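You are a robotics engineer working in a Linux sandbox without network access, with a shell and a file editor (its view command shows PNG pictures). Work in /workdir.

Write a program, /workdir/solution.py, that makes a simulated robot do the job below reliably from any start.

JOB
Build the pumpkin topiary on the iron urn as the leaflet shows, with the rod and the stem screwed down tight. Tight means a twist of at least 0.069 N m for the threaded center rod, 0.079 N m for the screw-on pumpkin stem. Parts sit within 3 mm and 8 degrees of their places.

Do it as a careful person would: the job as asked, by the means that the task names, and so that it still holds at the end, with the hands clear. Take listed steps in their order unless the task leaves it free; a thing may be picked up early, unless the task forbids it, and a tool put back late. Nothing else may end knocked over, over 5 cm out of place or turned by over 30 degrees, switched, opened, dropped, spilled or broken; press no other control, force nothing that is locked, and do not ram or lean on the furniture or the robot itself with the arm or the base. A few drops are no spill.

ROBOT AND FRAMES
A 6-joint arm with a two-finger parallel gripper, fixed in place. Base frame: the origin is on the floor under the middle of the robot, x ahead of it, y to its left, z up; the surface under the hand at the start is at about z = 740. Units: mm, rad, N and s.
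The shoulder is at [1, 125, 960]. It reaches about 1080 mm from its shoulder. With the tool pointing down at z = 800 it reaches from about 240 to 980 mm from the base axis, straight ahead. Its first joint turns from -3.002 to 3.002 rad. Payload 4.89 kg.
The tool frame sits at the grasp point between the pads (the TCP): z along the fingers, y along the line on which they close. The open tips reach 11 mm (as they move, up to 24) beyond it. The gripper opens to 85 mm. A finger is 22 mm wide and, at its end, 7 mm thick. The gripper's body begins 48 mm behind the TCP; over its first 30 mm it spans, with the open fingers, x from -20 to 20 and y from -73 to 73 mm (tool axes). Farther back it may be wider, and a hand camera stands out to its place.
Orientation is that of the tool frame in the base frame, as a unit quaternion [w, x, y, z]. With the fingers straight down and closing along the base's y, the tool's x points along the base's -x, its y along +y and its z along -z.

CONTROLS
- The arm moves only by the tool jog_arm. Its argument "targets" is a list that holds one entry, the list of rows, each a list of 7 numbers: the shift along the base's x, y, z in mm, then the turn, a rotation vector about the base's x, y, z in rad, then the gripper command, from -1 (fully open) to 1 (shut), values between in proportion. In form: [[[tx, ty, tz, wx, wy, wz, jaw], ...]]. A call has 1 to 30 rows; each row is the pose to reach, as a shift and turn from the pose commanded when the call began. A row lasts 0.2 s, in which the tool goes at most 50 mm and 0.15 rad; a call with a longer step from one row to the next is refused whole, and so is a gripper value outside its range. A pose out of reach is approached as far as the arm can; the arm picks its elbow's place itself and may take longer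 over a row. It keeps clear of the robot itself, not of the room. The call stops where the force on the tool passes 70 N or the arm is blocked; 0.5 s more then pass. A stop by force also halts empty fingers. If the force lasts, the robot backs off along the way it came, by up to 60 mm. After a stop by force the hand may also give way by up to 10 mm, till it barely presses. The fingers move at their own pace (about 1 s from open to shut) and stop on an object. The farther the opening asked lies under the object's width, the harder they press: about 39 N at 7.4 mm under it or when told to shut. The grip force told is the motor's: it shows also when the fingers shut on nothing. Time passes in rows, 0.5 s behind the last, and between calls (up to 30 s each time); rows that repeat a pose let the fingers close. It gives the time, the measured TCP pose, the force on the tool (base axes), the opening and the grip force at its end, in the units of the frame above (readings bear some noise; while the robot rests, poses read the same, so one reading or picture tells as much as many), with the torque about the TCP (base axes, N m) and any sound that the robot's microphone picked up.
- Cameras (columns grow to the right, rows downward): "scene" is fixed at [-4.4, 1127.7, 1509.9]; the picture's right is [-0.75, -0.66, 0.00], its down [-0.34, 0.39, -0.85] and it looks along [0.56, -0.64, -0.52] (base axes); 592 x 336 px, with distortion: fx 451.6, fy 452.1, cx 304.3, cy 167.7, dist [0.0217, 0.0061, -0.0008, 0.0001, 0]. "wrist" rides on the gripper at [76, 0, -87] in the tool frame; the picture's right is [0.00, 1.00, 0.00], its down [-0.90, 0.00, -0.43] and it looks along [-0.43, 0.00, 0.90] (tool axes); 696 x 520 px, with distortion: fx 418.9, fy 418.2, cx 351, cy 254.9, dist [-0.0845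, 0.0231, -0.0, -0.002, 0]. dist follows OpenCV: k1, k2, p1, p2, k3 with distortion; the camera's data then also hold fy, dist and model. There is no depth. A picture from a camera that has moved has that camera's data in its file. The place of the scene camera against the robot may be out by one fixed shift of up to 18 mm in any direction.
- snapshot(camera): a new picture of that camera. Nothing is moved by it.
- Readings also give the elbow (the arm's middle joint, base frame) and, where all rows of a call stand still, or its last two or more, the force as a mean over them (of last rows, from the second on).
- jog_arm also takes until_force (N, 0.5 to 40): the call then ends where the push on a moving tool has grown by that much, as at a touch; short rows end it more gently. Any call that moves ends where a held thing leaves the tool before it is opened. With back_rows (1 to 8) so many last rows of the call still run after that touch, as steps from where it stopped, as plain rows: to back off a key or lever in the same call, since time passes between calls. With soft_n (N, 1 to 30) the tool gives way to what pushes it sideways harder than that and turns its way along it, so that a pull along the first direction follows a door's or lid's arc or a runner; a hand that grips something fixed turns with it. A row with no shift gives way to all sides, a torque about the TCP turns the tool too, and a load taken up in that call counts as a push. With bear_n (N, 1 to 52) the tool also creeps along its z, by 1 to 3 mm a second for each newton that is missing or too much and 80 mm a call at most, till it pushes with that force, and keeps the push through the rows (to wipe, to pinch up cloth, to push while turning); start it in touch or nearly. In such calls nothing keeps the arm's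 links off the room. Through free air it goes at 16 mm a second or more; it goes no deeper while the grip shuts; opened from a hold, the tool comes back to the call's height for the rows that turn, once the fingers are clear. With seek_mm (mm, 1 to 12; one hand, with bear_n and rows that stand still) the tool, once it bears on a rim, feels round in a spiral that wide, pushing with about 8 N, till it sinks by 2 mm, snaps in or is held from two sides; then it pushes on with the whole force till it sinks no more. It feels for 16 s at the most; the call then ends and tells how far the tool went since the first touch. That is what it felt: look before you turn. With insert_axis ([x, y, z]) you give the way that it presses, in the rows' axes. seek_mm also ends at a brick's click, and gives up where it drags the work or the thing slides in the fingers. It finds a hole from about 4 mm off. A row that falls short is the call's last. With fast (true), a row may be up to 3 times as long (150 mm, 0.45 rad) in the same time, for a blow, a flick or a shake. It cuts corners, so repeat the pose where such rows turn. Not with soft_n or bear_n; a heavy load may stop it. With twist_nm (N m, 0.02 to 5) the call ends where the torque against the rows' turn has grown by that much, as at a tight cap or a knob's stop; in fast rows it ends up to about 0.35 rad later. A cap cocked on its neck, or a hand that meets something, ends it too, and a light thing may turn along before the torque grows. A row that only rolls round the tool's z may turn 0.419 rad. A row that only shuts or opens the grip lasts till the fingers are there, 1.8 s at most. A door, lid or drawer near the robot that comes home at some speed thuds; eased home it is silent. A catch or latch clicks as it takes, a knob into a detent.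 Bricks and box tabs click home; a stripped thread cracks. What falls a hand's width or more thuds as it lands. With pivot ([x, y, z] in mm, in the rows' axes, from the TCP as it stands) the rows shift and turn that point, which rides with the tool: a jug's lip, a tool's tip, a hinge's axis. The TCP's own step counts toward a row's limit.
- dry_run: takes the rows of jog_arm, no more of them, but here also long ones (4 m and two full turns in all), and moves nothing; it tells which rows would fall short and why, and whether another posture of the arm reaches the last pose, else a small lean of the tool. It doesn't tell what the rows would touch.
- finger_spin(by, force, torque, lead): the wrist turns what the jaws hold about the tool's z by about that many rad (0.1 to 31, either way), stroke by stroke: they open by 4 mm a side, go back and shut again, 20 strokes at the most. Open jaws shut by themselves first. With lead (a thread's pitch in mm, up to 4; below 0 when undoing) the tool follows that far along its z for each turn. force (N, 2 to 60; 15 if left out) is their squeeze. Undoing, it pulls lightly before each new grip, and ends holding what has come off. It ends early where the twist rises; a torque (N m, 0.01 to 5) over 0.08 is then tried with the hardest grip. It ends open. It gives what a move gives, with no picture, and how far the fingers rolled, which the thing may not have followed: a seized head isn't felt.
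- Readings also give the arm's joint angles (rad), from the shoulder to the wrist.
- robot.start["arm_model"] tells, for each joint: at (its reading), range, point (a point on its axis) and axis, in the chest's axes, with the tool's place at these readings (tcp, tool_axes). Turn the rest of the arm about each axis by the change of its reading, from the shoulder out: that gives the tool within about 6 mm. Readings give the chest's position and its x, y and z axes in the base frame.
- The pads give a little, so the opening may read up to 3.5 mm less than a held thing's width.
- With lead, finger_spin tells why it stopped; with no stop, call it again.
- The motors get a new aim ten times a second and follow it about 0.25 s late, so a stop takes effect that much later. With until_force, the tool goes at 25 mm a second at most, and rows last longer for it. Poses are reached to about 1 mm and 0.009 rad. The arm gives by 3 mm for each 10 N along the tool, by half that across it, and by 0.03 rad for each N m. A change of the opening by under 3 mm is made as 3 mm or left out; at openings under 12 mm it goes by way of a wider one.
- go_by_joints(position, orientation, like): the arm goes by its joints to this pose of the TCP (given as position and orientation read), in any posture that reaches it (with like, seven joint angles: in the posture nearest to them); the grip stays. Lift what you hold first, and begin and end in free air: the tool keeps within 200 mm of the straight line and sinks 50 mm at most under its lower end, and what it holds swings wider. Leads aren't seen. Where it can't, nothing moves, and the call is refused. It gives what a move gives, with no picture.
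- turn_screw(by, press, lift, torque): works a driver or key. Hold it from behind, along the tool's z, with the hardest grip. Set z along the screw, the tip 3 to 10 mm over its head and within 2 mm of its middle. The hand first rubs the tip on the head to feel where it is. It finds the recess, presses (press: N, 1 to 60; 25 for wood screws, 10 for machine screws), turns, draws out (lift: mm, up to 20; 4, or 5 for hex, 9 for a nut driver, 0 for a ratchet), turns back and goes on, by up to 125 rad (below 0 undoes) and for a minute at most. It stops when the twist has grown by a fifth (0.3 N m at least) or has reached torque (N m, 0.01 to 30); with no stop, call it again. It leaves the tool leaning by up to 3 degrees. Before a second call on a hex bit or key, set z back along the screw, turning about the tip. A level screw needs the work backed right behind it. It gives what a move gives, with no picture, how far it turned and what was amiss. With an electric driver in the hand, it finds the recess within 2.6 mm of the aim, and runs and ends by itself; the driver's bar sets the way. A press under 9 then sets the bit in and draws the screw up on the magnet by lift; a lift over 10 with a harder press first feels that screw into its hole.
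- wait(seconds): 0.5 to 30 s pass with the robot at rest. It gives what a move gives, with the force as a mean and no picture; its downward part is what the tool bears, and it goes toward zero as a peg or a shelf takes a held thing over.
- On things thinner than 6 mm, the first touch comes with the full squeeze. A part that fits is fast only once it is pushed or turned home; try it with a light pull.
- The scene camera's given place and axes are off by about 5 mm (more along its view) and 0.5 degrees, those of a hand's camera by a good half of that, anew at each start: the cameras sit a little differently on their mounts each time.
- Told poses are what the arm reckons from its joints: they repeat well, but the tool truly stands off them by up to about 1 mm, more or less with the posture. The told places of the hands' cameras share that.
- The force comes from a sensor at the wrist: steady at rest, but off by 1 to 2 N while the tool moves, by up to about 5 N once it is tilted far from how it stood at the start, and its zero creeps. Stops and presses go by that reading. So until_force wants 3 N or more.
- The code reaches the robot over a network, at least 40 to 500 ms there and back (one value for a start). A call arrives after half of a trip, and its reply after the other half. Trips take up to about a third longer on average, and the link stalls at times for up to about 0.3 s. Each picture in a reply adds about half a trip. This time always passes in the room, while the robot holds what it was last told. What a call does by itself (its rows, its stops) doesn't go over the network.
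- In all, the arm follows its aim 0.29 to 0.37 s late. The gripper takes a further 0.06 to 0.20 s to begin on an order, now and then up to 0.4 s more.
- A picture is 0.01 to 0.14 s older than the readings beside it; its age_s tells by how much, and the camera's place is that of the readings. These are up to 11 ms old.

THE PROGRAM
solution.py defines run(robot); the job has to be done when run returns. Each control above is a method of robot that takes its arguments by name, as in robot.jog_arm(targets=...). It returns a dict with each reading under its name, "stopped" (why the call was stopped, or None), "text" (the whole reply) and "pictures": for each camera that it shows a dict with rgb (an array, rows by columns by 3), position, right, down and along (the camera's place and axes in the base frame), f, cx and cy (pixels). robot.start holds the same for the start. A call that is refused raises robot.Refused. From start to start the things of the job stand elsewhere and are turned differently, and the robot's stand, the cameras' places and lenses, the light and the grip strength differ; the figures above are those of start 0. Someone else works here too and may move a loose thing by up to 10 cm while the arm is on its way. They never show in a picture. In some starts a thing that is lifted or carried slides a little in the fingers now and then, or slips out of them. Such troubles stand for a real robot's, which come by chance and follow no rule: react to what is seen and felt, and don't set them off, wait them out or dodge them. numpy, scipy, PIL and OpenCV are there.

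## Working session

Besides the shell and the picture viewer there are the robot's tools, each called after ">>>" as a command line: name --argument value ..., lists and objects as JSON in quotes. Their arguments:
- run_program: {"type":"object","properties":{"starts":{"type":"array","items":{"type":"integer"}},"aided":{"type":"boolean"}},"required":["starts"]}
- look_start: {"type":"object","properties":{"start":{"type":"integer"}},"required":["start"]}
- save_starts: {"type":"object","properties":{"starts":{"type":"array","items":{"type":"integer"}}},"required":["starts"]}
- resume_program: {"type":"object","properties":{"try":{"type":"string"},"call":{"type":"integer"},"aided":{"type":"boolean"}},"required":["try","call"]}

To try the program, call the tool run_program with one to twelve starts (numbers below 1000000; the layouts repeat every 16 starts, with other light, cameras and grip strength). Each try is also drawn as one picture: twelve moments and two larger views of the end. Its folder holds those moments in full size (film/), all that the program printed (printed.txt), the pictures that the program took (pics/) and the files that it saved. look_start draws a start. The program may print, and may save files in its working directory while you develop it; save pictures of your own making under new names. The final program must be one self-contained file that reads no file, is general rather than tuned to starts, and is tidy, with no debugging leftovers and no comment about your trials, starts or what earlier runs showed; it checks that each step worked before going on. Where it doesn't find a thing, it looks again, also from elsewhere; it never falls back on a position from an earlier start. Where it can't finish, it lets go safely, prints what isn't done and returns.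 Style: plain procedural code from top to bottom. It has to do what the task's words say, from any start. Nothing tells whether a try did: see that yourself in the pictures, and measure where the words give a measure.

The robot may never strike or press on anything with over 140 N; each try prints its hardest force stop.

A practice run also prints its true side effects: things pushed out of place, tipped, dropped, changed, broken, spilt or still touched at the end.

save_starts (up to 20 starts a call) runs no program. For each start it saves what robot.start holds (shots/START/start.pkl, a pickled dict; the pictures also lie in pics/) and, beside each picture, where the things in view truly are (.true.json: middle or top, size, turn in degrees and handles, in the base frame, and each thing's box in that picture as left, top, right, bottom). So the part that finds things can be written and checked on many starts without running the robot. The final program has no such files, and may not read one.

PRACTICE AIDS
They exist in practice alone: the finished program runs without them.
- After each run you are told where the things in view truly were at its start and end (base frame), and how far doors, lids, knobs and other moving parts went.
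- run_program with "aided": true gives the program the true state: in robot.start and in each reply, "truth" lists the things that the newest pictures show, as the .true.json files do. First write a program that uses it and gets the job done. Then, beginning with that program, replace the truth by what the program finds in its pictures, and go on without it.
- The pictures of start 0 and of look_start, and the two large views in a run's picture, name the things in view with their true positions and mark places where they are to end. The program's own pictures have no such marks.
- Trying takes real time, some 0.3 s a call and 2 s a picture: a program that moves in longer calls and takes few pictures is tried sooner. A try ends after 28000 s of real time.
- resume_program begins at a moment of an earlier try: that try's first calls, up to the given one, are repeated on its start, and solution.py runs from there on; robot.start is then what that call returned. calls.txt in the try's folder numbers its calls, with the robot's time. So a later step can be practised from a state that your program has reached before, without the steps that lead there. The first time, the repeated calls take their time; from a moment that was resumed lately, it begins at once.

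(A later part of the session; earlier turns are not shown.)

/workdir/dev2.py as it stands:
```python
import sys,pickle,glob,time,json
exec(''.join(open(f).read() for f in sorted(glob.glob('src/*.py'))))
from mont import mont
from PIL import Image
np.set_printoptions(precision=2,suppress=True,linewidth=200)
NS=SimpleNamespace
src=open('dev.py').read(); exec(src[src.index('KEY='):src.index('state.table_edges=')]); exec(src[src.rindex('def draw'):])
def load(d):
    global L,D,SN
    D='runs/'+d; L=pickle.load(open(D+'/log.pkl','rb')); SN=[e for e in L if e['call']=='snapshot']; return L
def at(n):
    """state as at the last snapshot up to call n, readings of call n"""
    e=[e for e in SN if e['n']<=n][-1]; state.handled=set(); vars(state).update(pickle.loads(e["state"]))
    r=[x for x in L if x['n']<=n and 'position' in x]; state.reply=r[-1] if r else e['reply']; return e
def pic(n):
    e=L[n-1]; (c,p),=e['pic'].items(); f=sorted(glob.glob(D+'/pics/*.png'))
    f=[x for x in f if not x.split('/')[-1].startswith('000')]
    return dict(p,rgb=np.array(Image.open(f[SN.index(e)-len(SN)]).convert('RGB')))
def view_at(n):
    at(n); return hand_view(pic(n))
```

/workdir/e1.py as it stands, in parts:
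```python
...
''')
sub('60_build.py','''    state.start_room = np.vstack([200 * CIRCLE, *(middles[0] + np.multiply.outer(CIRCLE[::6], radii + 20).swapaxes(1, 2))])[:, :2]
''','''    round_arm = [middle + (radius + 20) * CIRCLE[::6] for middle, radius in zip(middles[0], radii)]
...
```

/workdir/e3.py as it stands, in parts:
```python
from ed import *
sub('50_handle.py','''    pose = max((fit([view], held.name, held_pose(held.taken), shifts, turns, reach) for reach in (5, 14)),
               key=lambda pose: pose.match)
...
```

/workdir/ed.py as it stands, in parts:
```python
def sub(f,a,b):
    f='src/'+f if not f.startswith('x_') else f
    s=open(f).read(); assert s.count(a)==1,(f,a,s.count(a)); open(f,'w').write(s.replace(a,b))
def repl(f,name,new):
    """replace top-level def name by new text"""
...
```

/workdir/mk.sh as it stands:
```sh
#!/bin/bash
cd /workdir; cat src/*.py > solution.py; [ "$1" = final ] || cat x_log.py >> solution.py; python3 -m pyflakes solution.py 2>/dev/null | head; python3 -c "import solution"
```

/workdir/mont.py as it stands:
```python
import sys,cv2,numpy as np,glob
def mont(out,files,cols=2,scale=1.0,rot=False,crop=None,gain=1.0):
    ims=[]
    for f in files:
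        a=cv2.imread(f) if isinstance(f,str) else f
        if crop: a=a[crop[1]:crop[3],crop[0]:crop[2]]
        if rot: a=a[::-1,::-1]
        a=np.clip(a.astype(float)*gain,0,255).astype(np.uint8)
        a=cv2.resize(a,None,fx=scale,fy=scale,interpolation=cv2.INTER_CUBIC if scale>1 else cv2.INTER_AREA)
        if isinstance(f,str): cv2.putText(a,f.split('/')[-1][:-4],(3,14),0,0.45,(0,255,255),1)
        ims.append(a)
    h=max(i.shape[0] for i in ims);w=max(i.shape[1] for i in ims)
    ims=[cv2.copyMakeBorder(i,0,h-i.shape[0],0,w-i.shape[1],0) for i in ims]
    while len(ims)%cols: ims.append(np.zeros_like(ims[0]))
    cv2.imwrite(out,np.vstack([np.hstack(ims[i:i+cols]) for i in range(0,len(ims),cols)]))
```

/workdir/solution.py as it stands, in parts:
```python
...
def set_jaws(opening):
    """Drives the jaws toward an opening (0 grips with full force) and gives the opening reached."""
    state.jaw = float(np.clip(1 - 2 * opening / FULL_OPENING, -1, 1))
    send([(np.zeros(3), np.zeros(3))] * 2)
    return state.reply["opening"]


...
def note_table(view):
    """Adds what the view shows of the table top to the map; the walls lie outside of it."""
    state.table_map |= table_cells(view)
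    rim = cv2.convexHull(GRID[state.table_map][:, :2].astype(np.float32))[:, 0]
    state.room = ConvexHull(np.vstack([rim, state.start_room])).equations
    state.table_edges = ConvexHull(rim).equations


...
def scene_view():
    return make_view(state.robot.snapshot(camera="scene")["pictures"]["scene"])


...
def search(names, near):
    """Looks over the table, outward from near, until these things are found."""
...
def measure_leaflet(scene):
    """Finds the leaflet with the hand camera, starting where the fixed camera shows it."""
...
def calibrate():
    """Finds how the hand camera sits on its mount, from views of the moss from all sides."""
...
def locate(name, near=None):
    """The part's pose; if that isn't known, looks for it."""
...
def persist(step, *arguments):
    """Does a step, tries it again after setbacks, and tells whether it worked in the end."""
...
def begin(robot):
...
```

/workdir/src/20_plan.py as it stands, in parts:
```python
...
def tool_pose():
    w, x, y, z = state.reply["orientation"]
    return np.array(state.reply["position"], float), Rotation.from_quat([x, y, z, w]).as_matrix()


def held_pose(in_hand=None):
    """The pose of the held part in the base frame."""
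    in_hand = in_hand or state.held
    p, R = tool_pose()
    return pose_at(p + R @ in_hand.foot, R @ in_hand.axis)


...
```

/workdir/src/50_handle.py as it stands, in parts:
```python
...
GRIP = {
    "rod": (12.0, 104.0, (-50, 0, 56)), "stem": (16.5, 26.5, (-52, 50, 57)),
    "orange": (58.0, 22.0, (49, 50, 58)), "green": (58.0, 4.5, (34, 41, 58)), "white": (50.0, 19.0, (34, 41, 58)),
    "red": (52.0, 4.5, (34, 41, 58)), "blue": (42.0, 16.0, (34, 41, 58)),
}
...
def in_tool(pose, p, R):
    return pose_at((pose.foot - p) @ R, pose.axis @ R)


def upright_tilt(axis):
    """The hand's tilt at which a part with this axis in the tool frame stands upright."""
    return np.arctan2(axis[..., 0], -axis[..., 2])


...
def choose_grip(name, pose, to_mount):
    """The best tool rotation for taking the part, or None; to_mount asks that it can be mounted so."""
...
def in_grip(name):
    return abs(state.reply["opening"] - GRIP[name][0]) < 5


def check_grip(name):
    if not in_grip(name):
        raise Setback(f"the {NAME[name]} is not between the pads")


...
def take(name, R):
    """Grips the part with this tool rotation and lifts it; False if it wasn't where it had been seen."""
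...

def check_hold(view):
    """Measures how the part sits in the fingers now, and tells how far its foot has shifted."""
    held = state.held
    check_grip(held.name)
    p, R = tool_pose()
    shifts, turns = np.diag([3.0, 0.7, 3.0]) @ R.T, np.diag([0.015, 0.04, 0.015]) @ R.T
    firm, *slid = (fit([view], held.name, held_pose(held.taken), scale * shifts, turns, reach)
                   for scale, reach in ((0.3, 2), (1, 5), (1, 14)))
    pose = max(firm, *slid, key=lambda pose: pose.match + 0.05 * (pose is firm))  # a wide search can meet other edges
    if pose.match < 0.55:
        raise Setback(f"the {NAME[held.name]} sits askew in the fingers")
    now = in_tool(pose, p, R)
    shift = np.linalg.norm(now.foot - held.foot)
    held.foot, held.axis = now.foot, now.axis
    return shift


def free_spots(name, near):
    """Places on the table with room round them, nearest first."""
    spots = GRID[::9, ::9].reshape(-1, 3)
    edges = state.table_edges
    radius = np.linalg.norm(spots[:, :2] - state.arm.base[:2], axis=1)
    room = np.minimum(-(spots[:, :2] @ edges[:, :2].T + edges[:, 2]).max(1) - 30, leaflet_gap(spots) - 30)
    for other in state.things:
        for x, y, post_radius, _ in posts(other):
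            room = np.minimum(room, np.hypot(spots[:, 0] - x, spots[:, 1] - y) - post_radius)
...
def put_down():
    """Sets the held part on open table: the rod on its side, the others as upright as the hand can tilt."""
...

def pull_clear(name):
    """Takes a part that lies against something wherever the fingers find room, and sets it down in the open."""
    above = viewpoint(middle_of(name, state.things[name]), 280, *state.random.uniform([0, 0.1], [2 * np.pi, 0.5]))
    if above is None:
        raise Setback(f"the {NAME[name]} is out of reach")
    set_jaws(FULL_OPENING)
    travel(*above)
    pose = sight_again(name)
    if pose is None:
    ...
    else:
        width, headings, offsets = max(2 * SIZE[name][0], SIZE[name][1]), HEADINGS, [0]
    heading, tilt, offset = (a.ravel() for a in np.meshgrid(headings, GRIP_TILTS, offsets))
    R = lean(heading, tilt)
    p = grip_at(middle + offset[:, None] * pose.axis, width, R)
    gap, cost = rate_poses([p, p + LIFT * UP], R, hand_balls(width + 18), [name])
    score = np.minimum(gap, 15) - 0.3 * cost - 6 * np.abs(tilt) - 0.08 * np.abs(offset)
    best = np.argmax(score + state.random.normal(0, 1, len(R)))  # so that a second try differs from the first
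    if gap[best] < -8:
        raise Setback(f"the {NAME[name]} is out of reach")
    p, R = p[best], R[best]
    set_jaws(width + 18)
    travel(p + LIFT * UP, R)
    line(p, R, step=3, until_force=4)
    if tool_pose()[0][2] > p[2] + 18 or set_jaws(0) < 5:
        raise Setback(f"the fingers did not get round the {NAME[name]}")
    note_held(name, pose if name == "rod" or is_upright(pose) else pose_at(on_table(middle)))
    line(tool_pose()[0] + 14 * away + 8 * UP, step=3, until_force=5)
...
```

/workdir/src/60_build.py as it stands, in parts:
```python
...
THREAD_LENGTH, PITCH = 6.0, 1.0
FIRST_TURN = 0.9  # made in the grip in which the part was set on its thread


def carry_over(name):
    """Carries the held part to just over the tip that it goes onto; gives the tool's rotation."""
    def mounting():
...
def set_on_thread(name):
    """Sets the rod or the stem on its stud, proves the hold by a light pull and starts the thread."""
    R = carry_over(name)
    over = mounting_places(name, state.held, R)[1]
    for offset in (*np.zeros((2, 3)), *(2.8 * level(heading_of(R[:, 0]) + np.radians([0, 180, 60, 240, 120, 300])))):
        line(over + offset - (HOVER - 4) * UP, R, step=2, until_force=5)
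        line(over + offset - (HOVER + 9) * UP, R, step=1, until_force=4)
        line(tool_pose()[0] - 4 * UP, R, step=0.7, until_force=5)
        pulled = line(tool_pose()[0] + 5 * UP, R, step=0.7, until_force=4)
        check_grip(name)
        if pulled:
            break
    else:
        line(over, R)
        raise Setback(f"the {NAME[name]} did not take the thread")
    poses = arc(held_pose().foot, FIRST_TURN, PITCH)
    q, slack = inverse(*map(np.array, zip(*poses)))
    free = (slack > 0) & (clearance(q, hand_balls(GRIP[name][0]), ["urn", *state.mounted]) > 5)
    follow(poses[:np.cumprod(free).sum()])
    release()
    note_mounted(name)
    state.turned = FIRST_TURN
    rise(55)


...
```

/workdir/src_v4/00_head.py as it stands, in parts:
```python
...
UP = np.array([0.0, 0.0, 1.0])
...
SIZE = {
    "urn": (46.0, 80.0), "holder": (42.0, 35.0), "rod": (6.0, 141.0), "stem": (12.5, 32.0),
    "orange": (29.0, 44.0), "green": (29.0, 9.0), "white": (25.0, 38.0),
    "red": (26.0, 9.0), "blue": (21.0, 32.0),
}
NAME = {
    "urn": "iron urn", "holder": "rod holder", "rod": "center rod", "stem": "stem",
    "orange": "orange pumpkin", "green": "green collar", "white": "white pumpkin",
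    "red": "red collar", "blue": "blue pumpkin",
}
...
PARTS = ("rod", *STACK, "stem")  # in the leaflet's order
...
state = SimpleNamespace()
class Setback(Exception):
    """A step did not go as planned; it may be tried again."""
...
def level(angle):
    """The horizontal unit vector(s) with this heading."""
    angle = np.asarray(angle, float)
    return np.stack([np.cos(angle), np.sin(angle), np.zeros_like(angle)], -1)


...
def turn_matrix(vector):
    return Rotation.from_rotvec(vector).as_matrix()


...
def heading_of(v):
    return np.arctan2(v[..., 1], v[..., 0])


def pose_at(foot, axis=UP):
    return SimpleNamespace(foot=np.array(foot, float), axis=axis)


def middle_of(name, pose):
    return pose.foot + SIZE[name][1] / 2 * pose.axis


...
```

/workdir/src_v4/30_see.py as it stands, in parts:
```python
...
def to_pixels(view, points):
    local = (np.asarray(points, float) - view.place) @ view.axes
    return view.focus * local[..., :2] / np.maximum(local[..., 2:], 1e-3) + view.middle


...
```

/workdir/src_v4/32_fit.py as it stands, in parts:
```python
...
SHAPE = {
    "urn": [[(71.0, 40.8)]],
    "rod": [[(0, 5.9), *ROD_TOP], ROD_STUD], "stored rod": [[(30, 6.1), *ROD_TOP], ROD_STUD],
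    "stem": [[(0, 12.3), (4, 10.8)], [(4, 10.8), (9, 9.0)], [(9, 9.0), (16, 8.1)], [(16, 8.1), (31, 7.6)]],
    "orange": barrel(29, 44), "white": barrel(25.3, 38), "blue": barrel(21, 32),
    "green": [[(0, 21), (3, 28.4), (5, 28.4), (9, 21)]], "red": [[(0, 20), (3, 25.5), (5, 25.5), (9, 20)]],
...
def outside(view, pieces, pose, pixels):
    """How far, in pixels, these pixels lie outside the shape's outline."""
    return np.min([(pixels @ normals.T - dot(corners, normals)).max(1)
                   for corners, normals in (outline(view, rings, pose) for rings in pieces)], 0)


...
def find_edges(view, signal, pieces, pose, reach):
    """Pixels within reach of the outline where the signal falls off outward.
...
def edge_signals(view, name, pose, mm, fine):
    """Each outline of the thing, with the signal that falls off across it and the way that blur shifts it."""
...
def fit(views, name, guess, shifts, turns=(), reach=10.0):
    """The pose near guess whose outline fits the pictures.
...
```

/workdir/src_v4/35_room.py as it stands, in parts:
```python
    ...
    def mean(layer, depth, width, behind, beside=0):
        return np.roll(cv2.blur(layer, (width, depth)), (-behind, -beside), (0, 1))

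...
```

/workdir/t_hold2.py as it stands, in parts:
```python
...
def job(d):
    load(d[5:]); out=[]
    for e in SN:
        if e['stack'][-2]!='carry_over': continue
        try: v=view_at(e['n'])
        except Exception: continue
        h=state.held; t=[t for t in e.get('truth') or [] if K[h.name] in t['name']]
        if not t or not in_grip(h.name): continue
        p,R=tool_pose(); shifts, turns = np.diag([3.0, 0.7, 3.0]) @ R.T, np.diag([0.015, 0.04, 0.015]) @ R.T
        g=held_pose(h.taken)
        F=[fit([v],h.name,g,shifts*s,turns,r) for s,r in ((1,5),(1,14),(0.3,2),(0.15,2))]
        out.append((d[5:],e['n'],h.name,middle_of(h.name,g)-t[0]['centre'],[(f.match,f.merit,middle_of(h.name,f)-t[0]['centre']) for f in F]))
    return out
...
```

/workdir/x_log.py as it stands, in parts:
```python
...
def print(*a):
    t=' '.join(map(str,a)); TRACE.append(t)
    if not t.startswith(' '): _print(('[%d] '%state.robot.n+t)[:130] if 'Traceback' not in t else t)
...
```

```bash
cd /workdir && cat > t_hold4.py <<'E'
exec(open('dev2.py').read())
load(sys.argv[1]); ims=[]
for n in map(int,sys.argv[2:]):
    v=view_at(n); h=state.held; p,R=tool_pose(); t=[t for t in L[n-1]['truth'] if 'threaded' in t['name']][0]
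    shifts, turns = np.diag([3.0, 0.7, 3.0]) @ R.T, np.diag([0.015, 0.04, 0.015]) @ R.T
    g=held_pose(h.taken); F=[fit([v],h.name,g,s*shifts,turns,r) for s,r in ((.3,2),(1,5),(1,14))]
    print(n,'true-taken (tool)',((t['centre']-middle_of('rod',g))@R).round(1),'tilt',t['tilt'],'taken tilt %.1f'%np.degrees(np.arccos(g.axis[2])),[('%.2f %.2f'%(f.match,f.seen),((middle_of('rod',f)-middle_of('rod',g))@R).round(1),'%.1f'%np.degrees(upright_tilt(f.axis@R)-upright_tilt(h.taken.axis))) for f in F])
    im=np.clip(v.rgb*1.2,0,255).astype(np.uint8).copy(); im[v.hidden]//=2
    for q in F[1].edges: cv2.circle(im,tuple(q.round().astype(int).tolist()),1,(255,0,0),-1)
    ims.append(im[:,220:480])
Image.fromarray(np.hstack(ims)).save('hold_edges.png')
E
python3 t_hold4.py 040_start91 113 115 153 155 193 195
```

```text
113 true-taken (tool) [-0.6 -0.4  1.2] tilt 29 taken tilt 31.4 [('0.94 0.70', array([ 0. , -0.1,  0.4]), '-0.8'), ('0.91 0.69', array([-0.1, -0.1,  0.9]), '-0.8'), ('0.95 0.70', array([-2.7, -0.2,  3.3]), '-0.0')]
115 true-taken (tool) [-1.1  0.2  1.7] tilt 3 taken tilt 1.2 [('0.93 0.70', array([0.3, 0. , 0.5]), '-0.4'), ('0.94 0.70', array([0.7, 0. , 0.7]), '0.2'), ('0.97 0.70', array([-1.8, -0. ,  2.8]), '1.1')]
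153 true-taken (tool) [-2.6  0.4  3.2] tilt 26 taken tilt 31.3 [('0.88 0.70', array([ 0. ,  0.4, -0.2]), '-1.4'), ('0.89 0.69', array([ 0.7,  0.5, -0.1]), '-0.7'), ('0.89 0.71', array([0.5, 0.5, 0.6]), '-1.0')]
155 true-taken (tool) [-1.8  0.   3.3] tilt 7 taken tilt 2.0 [('0.88 0.69', array([ 0.4,  0.5, -0.2]), '-0.4'), ('0.88 0.69', array([ 2.1,  0.6, -0.7]), '1.7'), ('0.89 0.70', array([ 2.2,  0.6, -0.7]), '1.8')]
193 true-taken (tool) [-3.4 -0.1  3.6] tilt 24 taken tilt 31.0 [('0.84 0.71', array([ 0.3,  0.7, -0.1]), '-1.7'), ('0.83 0.71', array([ 1.3,  0.8, -0.2]), '-0.5'), ('0.84 0.70', array([ 1.2,  0.8, -0. ]), '-0.7')]
195 true-taken (tool) [-3.7  0.5  4.1] tilt 9 taken tilt 2.4 [('0.85 0.71', array([ 0.5,  0.7, -0.3]), '-1.1'), ('0.83 0.70', array([ 2.1,  0.8, -0.5]), '0.8'), ('0.82 0.69', array([ 2.3,  0.8, -0.5]), '1.0')]
```

View /workdir/hold_edges.png

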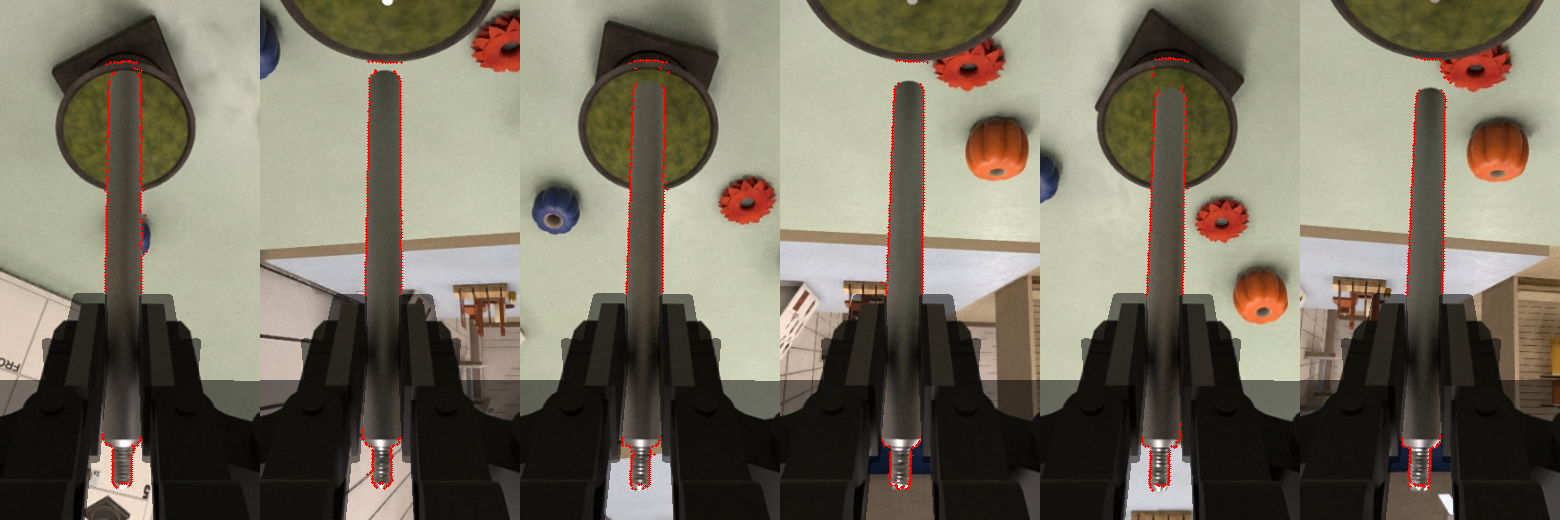

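```bash
cd /workdir && cat > t_hold5.py <<'E'
exec(open('dev2.py').read())
from multiprocessing import Pool
def job(d):
    try: load(d[5:])
    except Exception: return []
    out=[]
    for e in SN:
        if e['stack'][-2]!='carry_over': continue
        try: v=view_at(e['n'])
        except Exception: continue
        h=state.held; t=[t for t in e.get('truth') or [] if 'threaded' in t['name']]
        if h.name!='rod' or not t or not in_grip(h.name): continue
        t=t[0]
        p,R=tool_pose(); shifts, turns = np.diag([3.0, 0.7, 3.0]) @ R.T, np.diag([0.015, 0.04, 0.015]) @ R.T
        g=held_pose(h.taken); grip=g.foot+104*g.axis
        def piv(a):
            T=turn_matrix(a*R[:,1]); return pose_at(grip+T@(g.foot-grip),T@g.axis)
        F=[fit([v],h.name,g,shifts*s,turns,r) for s,r in ((0.3,2),(1,5),(1,14))]+[fit([v],h.name,piv(a),shifts*.3,turns*.3,2) for a in np.arange(-0.16,0.17,0.02)]
        rows=[]
        for f in F:
            px=to_pixels(v,f.foot); rad=9*v.focus/np.linalg.norm(f.foot-v.place)
            sig=edge_signals(v,'rod',f,1,True)[0][2]; E=find_edges(v,sig,[[(0,5.9),(8,5.9)]],f,3)
            end=(np.abs(outside(v,SHAPE['rod'],f,E.pixels))<1.2).sum()/max(E.in_sight,1) if len(E.pixels) else 0
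            rows.append((f.match,f.merit,end,(middle_of('rod',f)-t['centre'])@R,(f.foot-g.foot)@R,np.degrees(np.arccos(min(f.axis[2],1)))-t['tilt']))
        out.append((d[5:],e['n'],np.degrees(upright_tilt(h.taken.axis)),rows))
    return out
with Pool(2) as P: pickle.dump(sum(P.map(job,sorted(glob.glob('runs/03[0-9]_*')+glob.glob('runs/040_*'))),[]),open('holds5.pkl','wb'))
E
python3 t_hold5.py && cat > t_hold6.py <<'E'
import pickle,numpy as np
np.set_printoptions(precision=1,suppress=True)
H=pickle.load(open('holds5.pkl','rb')); print(len(H),sum(abs(h[2])>30 for h in H))
A=np.r_[0,0,0,np.arange(-0.16,0.17,0.02)]
def pick(F,idx,bonus,wend,pen,merit=0):
    return max(idx,key=lambda i:F[i][merit]+bonus*(i==0)+wend*F[i][2]-pen*abs(A[i]))
allp=list(range(20)); coarse=[0,1,2]+list(range(3,20,2))
for lab,a in (('old',([1,2],0,0,0)),('now',([0,1,2],.05,0,0)),('piv b.02',(allp,.02,0,0.1)),('merit',(allp,.02,0,0.1,1)),('coarse merit',(coarse,.02,0,0.1,1)),('end.3',(allp,.03,.3,0.1)),('end.6',(allp,.05,.6,0.2)),('coarse end.3',(coarse,.03,.3,0.1))):
    o='%-13s'%lab
    for S in ([h for h in H if abs(h[2])<30],[h for h in H if abs(h[2])>=30]):
        P=[h[3][pick(h[3],*a)] for h in S]; e=np.array([np.linalg.norm(p[3]) for p in P]); t=np.abs([p[5] for p in P])
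        o+=' | mid rms %.2f max %.1f tilt rms %.2f max %.1f n>2: %d'%(np.sqrt((e**2).mean()),e.max(),np.sqrt((t**2).mean()),t.max(),(t>2).sum())
    print(o)
E
python3 t_hold6.py
```

```text
68 19
old           | mid rms 1.57 max 3.0 tilt rms 0.44 max 1.0 n>2: 0 | mid rms 3.00 max 7.4 tilt rms 1.83 max 6.4 n>2: 2
now           | mid rms 0.98 max 1.8 tilt rms 0.52 max 1.0 n>2: 0 | mid rms 2.48 max 6.1 tilt rms 2.62 max 8.3 n>2: 5
piv b.02      | mid rms 1.09 max 2.2 tilt rms 0.52 max 1.0 n>2: 0 | mid rms 1.74 max 2.8 tilt rms 1.16 max 2.6 n>2: 2
merit         | mid rms 1.13 max 2.2 tilt rms 0.50 max 1.0 n>2: 0 | mid rms 1.75 max 2.6 tilt rms 1.10 max 2.0 n>2: 1
coarse merit  | mid rms 1.13 max 2.2 tilt rms 0.50 max 1.0 n>2: 0 | mid rms 1.76 max 2.8 tilt rms 1.16 max 2.1 n>2: 2
end.3         | mid rms 0.97 max 1.8 tilt rms 0.52 max 1.0 n>2: 0 | mid rms 1.77 max 2.6 tilt rms 1.39 max 2.6 n>2: 3
end.6         | mid rms 1.17 max 4.6 tilt rms 1.21 max 7.6 n>2: 1 | mid rms 1.79 max 2.8 tilt rms 1.31 max 2.1 n>2: 2
coarse end.3  | mid rms 0.97 max 1.8 tilt rms 0.52 max 1.0 n>2: 0 | mid rms 1.79 max 2.8 tilt rms 1.41 max 2.6 n>2: 3
```

```bash
cd /workdir && cat > e4.py <<'E'
from ed import *
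repl('50_handle.py','check_hold','''
def check_hold(view):
    """Measures how the part sits in the fingers now, and tells how far its foot has shifted.

    It is likeliest to sit as it was taken; it may have slid, and the long rod may have swivelled.
    """
    held = state.held
    check_grip(held.name)
    p, R = tool_pose()
    shifts, turns = np.diag([3.0, 0.7, 3.0]) @ R.T, np.diag([0.015, 0.04, 0.015]) @ R.T
    taken, along = held_pose(held.taken), GRIP[held.name][1]
    angles = 0.03 * np.arange(-5, 6) if held.name == "rod" else np.zeros(1)
    guesses = [pose_at(taken.foot + along * (taken.axis - axis), axis)
               for axis in turn_matrix(np.outer(angles, R[:, 1])) @ taken.axis]
    poses = [fit([view], held.name, guess, 0.3 * shifts, 0.3 * turns, 2) for guess in guesses]
    poses += [fit([view], held.name, taken, shifts, turns, reach) for reach in (5, 14)]
    odds = np.concatenate([0.03 - 0.2 * np.abs(angles), [0, 0]])
    pose = poses[np.argmax(odds + [pose.merit for pose in poses])]
    if pose.match < 0.55:
        raise Setback(f"the {NAME[held.name]} sits askew in the fingers")
    now = in_tool(pose, p, R)
    shift = np.linalg.norm(now.foot - held.foot)
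    held.foot, held.axis = now.foot, now.axis
    return shift
''')
E
PYTHONPATH=. python3 e4.py && cat > t_hold7.py <<'E'
exec(open('dev2.py').read())
from multiprocessing import Pool
K={'rod':'threaded','orange':'orange','green':'green','white':'white','red':'red leaf','blue':'blue','stem':'stem'}
def job(d):
    try: load(d[5:])
    except Exception: return []
    out=[]
    for e in SN:
        if e['stack'][-2]!='carry_over': continue
        try: v=view_at(e['n'])
        except Exception: continue
        h=state.held; t=[t for t in e.get('truth') or [] if K[h.name] in t['name']]
        if not t or not in_grip(h.name): continue
        try: check_hold(v)
        except Setback: out.append((d[5:],e['n'],h.name,None,0)); continue
        f=held_pose(); out.append((d[5:],e['n'],h.name,middle_of(h.name,f)-t[0]['centre'],np.degrees(np.arccos(min(abs(f.axis[2]),1)))-min(t[0]['tilt'],180-t[0]['tilt'])))
    return out
with Pool(2) as P: H=sum(P.map(job,sorted(sum([glob.glob(a) for a in sys.argv[1:]],[]))),[])
for n in K:
    S=[h for h in H if h[2]==n and h[3] is not None]; e=np.array([np.linalg.norm(h[3][:2]) for h in S]); z=np.abs([h[3][2] for h in S])
    print('%-6s %3d xy rms %.2f max %.1f z max %.1f tilt max %.1f'%(n,len(S),np.sqrt((e**2).mean()),e.max(),z.max(),max(abs(h[4]) for h in S)))
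for h in H:
    if h[3] is None or np.linalg.norm(h[3][:2])>2.4 or abs(h[3][2])>3.5: print(h)
E
python3 t_hold7.py 'runs/03[0-9]_*' 'runs/040_*'
```

```text
rod     68 xy rms 0.92 max 2.2 z max 2.9 tilt max 2.2
orange  52 xy rms 0.75 max 1.6 z max 1.3 tilt max 0.8
green   45 xy rms 0.70 max 1.8 z max 1.4 tilt max 1.9
white   44 xy rms 0.86 max 1.8 z max 2.6 tilt max 1.5
red     44 xy rms 0.82 max 2.1 z max 0.9 tilt max 4.8
blue    43 xy rms 0.88 max 2.0 z max 1.8 tilt max 21.9
stem    30 xy rms 1.14 max 4.9 z max 2.1 tilt max 1.8
('038_start84', 237, 'stem', array([ 3.36, -3.57,  1.82]), np.float64(-0.8934042085922054))
```

```bash
cd /workdir && cat > e5.py <<'E'
from ed import *
sub('60_build.py','''    for offset in (*np.zeros((2, 3)), *(2.8 * level(heading_of(R[:, 0]) + np.radians([0, 180, 60, 240, 120, 300])))):
''','''    ahead, aside = np.cross(R[:, 1], -UP), R[:, 1]
    for offset in FEELING_STEPS @ [ahead, aside]:
''')
sub('60_build.py','''FIRST_TURN = 0.9  # made in the grip in which the part was set on its thread
''','''FIRST_TURN = 0.9  # made in the grip in which the part was set on its thread
# Where to feel for a stud: ahead of the hand, which is less well known, and along its jaws.
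FEELING_STEPS = 1.4 * np.array([(0, 0), (0, 0), (2, 0), (-2, 0), (1, 1.7), (-1, -1.7), (-1, 1.7), (1, -1.7),
                                (4, 0), (-4, 0)])
''')
sub('50_handle.py','''def pull_clear(name):''','''def make_room(name):
    """Moves the nearest of the parts round this one that can be taken; False if there is none."""
    middle = middle_of(name, state.things[name])
    gaps = {other: np.linalg.norm(middle_of(other, pose) - middle) - max(SIZE[name][0], SIZE[name][1] / 2)
            for other, pose in state.things.items() if other in PARTS[1:] and other not in (name, *state.mounted)}
    for other in sorted(gaps, key=gaps.get):
        R = choose_grip(other, state.things[other], False) if gaps[other] < 70 else None
        if R is not None:
            if take(other, R):
                put_down()
            return True
    return False


def pull_clear(name):''')
sub('50_handle.py','''    if gap[best] < -8:
''','''    if gap[best] < -3 and make_room(name):
        return
    if gap[best] < -8:
''')
E
PYTHONPATH=. python3 e5.py && ./mk.sh && sed -n 1,200p runs/040_start94/trace.txt | grep -E "find_urn|DROP|pull_clear|put_down|setback|mount " | cut -c1-150 | head -24; sed -n '5,7p' runs/040_start29/trace.txt | cut -c1-150; grep DROP runs/040_start30/trace.txt
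```

```text
  DROP rod 8 [718.8, 450.0, 981.2] ([735.0, 416.0, 810.0], 0, 'from urn 112')
 setback: stopped on the way (dropped)
  [66] t121 find_urn ((0.4), ([659.92, 498.55, 740.  ]), 'err [-0.08  0.55  0.  ] tilt 0')
  [76] t137 mount ('rod', 0.9, '==========')
  DROP orange 1 [623.6, 626.0, 854.9] ([574.0, 694.0, 762.0], 180, 'from urn 213')
 setback: stopped on the way (dropped)
  [94] t168 find_urn ((0.6), ([659.61, 498.49, 740.  ]), 'err [-0.39  0.49  0.  ] tilt 0')
  [106] t187 find_urn ((0.1), ([659.58, 498.54, 740.  ]), 'err [-0.42  0.54  0.  ] tilt 0')
  [116] t208 find_urn ((0.6), ([659.88, 498.58, 740.  ]), '')
  [116] t208 mount ('orange', 0.0, '==========')
  DROP green 6 [568.2, 385.7, 900.8] None
 setback: stopped on the way (dropped)
  [132] t233 find_urn ((0.5), ([659.91, 498.32, 740.  ]), '')
  [150] t267 put_down h-75 t0
  [150] t267 pull_clear green
  [159] t282 find_urn ((0.2), ([659.81, 498.31, 740.  ]), '')
  [163] mount raised Setback('the green collar is not between the pads')
setback: the green collar is not between the pads
  [169] t298 find_urn ((5.5), ([664.1 , 494.95, 740.  ]), 'err [-0.9  -0.05  0.  ] tilt 0')
  [169] t298 mount ('green', 0.0, '==========')
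  DROP white 8 [663.8, 354.3, 1006.9] ([721.0, 265.0, 759.0], 0, 'from urn 237')
 setback: stopped on the way (dropped)
  [188] t334 find_urn ((1.0), ([664.57, 494.74, 740.  ]), 'err [-0.43 -0.26  0.  ] tilt 0')
  [207] t375 put_down h-165 t-0
  [30] t55 take ('rod', True, 'h-135 t0', 12.0, (([  1.22,   0.  , 115.19]), ([-0.01, -0.  , -1.  ])))
  DROP rod 6 [728.4, 365.1, 969.9] ([736.0, 404.0, 746.0], 90, 'from urn 64')
  [35] carry_over raised Setback('stopped on the way (dropped)')
  DROP rod 4 [749.8, 361.8, 945.6] ([742.0, 375.0, 746.0], 90, 'from urn 204')
  DROP orange 0 [629.0, 624.5, 832.1] ([-8944.0, 8579.0, -60001.0], 94, 'from urn 12492')
```

```bash
cd /workdir && cat > x_resume_rod.py <<'E'

def screw_tight(name): pass
def _run(robot):
    robot.start.setdefault('arm_model',ARM); robot.start['pictures']=robot.snapshot(camera='wrist')['pictures']
    begin(robot); set_jaws(85); state.handled.add('rod')
    view=scene_view(); note_table(view); measure_leaflet(view)
    search([n for n in SIZE if n!='rod'],NEAR); calibrate(); locate('rod',NEAR)
    print('END',persist(mount,'rod'))
E
ls shots | head -3; python3 - <<'E'
import pickle
s=pickle.load(open('/workdir/shots/13/start.pkl','rb')); print(s.keys())
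open('/workdir/arm.txt','w').write('ARM=%r\n'%s['arm_model'])
E
./mk.sh && cat x_resume_rod.py arm.txt >> solution.py && echo "NEAR=on_table([728,365])" >> solution.py; sed -n 33,40p runs/040_start29/calls.txt | cut -c1-100
```

```text
0
1
10
dict_keys(['stopped', 'text', 't', 'position', 'orientation', 'contact_force', 'ft_torque', 'opening', 'finger_force', 'joint angles', 'elbow', 'chest position', 'chest axes', 'pictures', 'arm_model'])
33 60.3 s jog_arm
34 62.9 s wait
35 63.0 s snapshot
36 65.2 s wait
37 66.7 s jog_arm
38 68.2 s jog_arm
39 68.3 s snapshot
40 72.3 s jog_arm
```

>>> resume_program --try "040_start29" --call 38 --aided true

```text
start 29: the program ran to its end; ended at 68 s after 1 calls; force stops 0; side effects: none; picture: runs/041_start29/film.png
truly, at the start (base frame, mm): cast iron urn middle [680.0, 434.0, 780.0], turned 90.0 degrees; large orange stacking pumpkin middle [653.0, 560.0, 762.0], turned -147.0 degrees; green leaf collar middle [576.0, 311.0, 744.0], turned -55.0 degrees; medium white stacking pumpkin middle [774.0, 367.0, 759.0], turned -109.0 degrees; red leaf collar middle [839.0, 597.0, 744.0], turned -9.0 degrees; small blue stacking pumpkin middle [779.0, 481.0, 756.0], turned 149.0 degrees; threaded center rod middle [752.0, 234.0, 815.0], turned -121.0 degrees; screw-on pumpkin stem middle [697.0, 108.0, 750.0], turned 85.0 degrees
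truly, at the end (base frame, mm): cast iron urn middle [680.0, 434.0, 780.0], turned 90.0 degrees; large orange stacking pumpkin middle [653.0, 560.0, 762.0], turned -147.0 degrees; green leaf collar middle [576.0, 311.0, 744.0], turned -55.0 degrees; medium white stacking pumpkin middle [774.0, 367.0, 759.0], turned -109.0 degrees; red leaf collar middle [839.0, 597.0, 744.0], turned -9.0 degrees; small blue stacking pumpkin middle [779.0, 481.0, 756.0], turned 149.0 degrees; threaded center rod middle [736.0, 404.0, 746.0], turned -176.0 degrees; screw-on pumpkin stem middle [697.0, 108.0, 750.0], turned 85.0 degrees; rod holder middle [752.0, 234.0, 757.0], turned -121.0 degrees; topiary leaflet middle [997.0, 455.0, 873.0], turned -92.0 degrees
Traceback (most recent call last):
  File "solution.py", line 1912, in run
    try: _run(Spy(robot))
         ~~~~^^^^^^^^^^^^
  File "solution.py", line 1919, in _run
    robot.start.setdefault('arm_model',ARM); robot.start['pictures']=robot.snapshot(camera='wrist')['pictures']
                                                                     ~~~~~~~~~~~~~~^^^^^^^^^^^^^^^^
  File "solution.py", line 1872, in g
    e['reply']={a:b for a,b in state.reply.items() if a not in('pictures','text','truth')}
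                               ^^^^^^^^^^^
AttributeError: 'types.SimpleNamespace' object has no attribute 'reply'
```

```bash
cd /workdir && sed -i "s/    robot.start.setdefault('arm_model',ARM);/    state.reply=robot.start; robot.start.setdefault('arm_model',ARM);/" x_resume_rod.py && ./mk.sh && cat x_resume_rod.py arm.txt >> solution.py && echo "NEAR=on_table([728,365])" >> solution.py
```

```text
(no output)
```

>>> resume_program --try "040_start29" --call 38 --aided true

```text
start 29: the program ran to its end; ended at 422 s after 179 calls; force stops 0; side effects: none; picture: runs/042_start29/film.png
truly, at the start (base frame, mm): cast iron urn middle [680.0, 434.0, 780.0], turned 90.0 degrees; large orange stacking pumpkin middle [653.0, 560.0, 762.0], turned -147.0 degrees; green leaf collar middle [576.0, 311.0, 744.0], turned -55.0 degrees; medium white stacking pumpkin middle [774.0, 367.0, 759.0], turned -109.0 degrees; red leaf collar middle [839.0, 597.0, 744.0], turned -9.0 degrees; small blue stacking pumpkin middle [779.0, 481.0, 756.0], turned 149.0 degrees; threaded center rod middle [752.0, 234.0, 815.0], turned -121.0 degrees; screw-on pumpkin stem middle [697.0, 108.0, 750.0], turned 85.0 degrees
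truly, at the end (base frame, mm): cast iron urn middle [680.0, 434.0, 780.0], turned 90.0 degrees; large orange stacking pumpkin middle [653.0, 560.0, 762.0], turned -147.0 degrees; green leaf collar middle [576.0, 311.0, 744.0], turned -55.0 degrees; medium white stacking pumpkin middle [625.0, 220.0, 759.0], turned -114.0 degrees; red leaf collar middle [839.0, 597.0, 744.0], turned -9.0 degrees; small blue stacking pumpkin middle [779.0, 481.0, 756.0], turned 149.0 degrees; threaded center rod middle [680.0, 434.0, 888.0], turned 159.0 degrees; screw-on pumpkin stem middle [697.0, 108.0, 750.0], turned 85.0 degrees; rod holder middle [752.0, 234.0, 757.0], turned -121.0 degrees; topiary leaflet middle [997.0, 455.0, 873.0], turned -92.0 degrees
[104] setback: stopped on the way (stopped in row 16: the held thing left the tool; the commanded pose is now the measured one)
[132] setback: the center rod is not between the pads
[179] END True
```

```bash
cd /workdir && cut -c1-170 runs/042_start29/trace.txt | grep -v "stopped in row" | tail -28
```

```text
     foot over seat [-139.85  -38.08  -65.89]
  [77] t220 put_down h-45 t-20
  [77] t220 pull_clear rod
  [87] t239 sight_fallen_rod (3, (([492.81, 448.1 , 746.  ]), ([-0.7 ,  0.71,  0.  ]), (0.0), 'err [-0.19  0.1   0.  ] tilt 90'))
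  [96] t260 sight_fallen_rod (3, (([492.65, 448.14, 746.  ]), ([-0.7 ,  0.71, -0.  ]), (0.0), 'err [-0.35  0.14  0.  ] tilt 90'))
  [99] t264 sight_again ('rod', (([493.21, 447.83, 746.  ]), ([-0.7 ,  0.71,  0.  ]), (0.8927444794952681), 'err [ 0.21 -0.17  0.  ] tilt 90'))
  [103] t272 take ('rod', True, 'h-46 t41', 12.0, (([69.86, -0.  , 89.69]), ([-0.75,  0.  , -0.66])))
     foot over seat [-131.48  -50.99   15.75]
  [117] t299 sight_fallen_rod (3, (([550.57, 516.65, 746.  ]), ([-0.22,  0.97, -0.  ]), (0.0), 'err [-0.43  0.65  0.  ] tilt 90'))
  [126] t319 sight_fallen_rod (3, (([550.59, 515.69, 746.  ]), ([-0.23,  0.97, -0.  ]), (0.0), 'err [-0.41 -0.31  0.  ] tilt 90'))
  [129] t324 sight_again ('rod', (([549.43, 515.96, 746.  ]), ([-0.23,  0.97,  0.  ]), (0.7886435331230284), 'err [-1.57 -0.04  0.  ] tilt 90'))
  [132] take raised Setback('the center rod is not between the pads')
  [132] mount raised Setback('the center rod is not between the pads')
setback: the center rod is not between the pads
  [147] t357 sight_fallen_rod (3, (([562.52, 452.27, 746.  ]), ([-0.22,  0.98, -0.  ]), (0.0), 'err [-0.48 -0.73  0.  ] tilt 90'))
  [157] t379 sight_fallen_rod (3, (([563.08, 452.5 , 746.  ]), ([-0.22,  0.98, -0.  ]), (0.0), 'err [ 0.08 -0.5   0.  ] tilt 90'))
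  [157] t379 sight_again ('rod', None)
  [157] t379 take ('rod', False, 'h-77 t41', 34.0, None)
  [160] t385 sight_again ('rod', (([563.21, 452.94, 746.  ]), ([-0.22,  0.98,  0.  ]), (0.8955696202531646), 'err [ 0.21 -0.06  0.  ] tilt 90'))
  [164] t393 take ('rod', True, 'h-77 t41', 12.0, (([70.27,  0.  , 89.37]), ([-0.75, -0.  , -0.66])))
  [167] t401 find_urn ((0.6), ([679.7 , 433.73, 740.  ]), 'err [-0.3  -0.27  0.  ] tilt 0')
  [167] t401 check_hold ((1.2), ([ 0.96,  0.35, -0.61]), ([-0.76, -0.  , -0.65]), 'err [-0.79  0.4  -0.79] tilt 31')
  [169] t404 check_hold ((1.4), ([-0.26,  0.29,  0.17]), ([-0.75, -0.  , -0.66]), 'err [ 0.55 -0.11 -0.01] tilt 1')
  [171] t407 check_hold ((0.4), ([-0.68,  0.25,  0.29]), ([-0.75, -0.  , -0.66]), 'err [ 0.14 -0.6   0.39] tilt 0')
  [172] t409 carry_over ('rod', 'h150 t-49')
     foot over seat [-0.01 -1.14  6.15]
  [179] t422 mount ('rod', 0.9, '==========')
END True
```

```bash
cd /workdir && ./mk.sh
```

```text
(no output)
```

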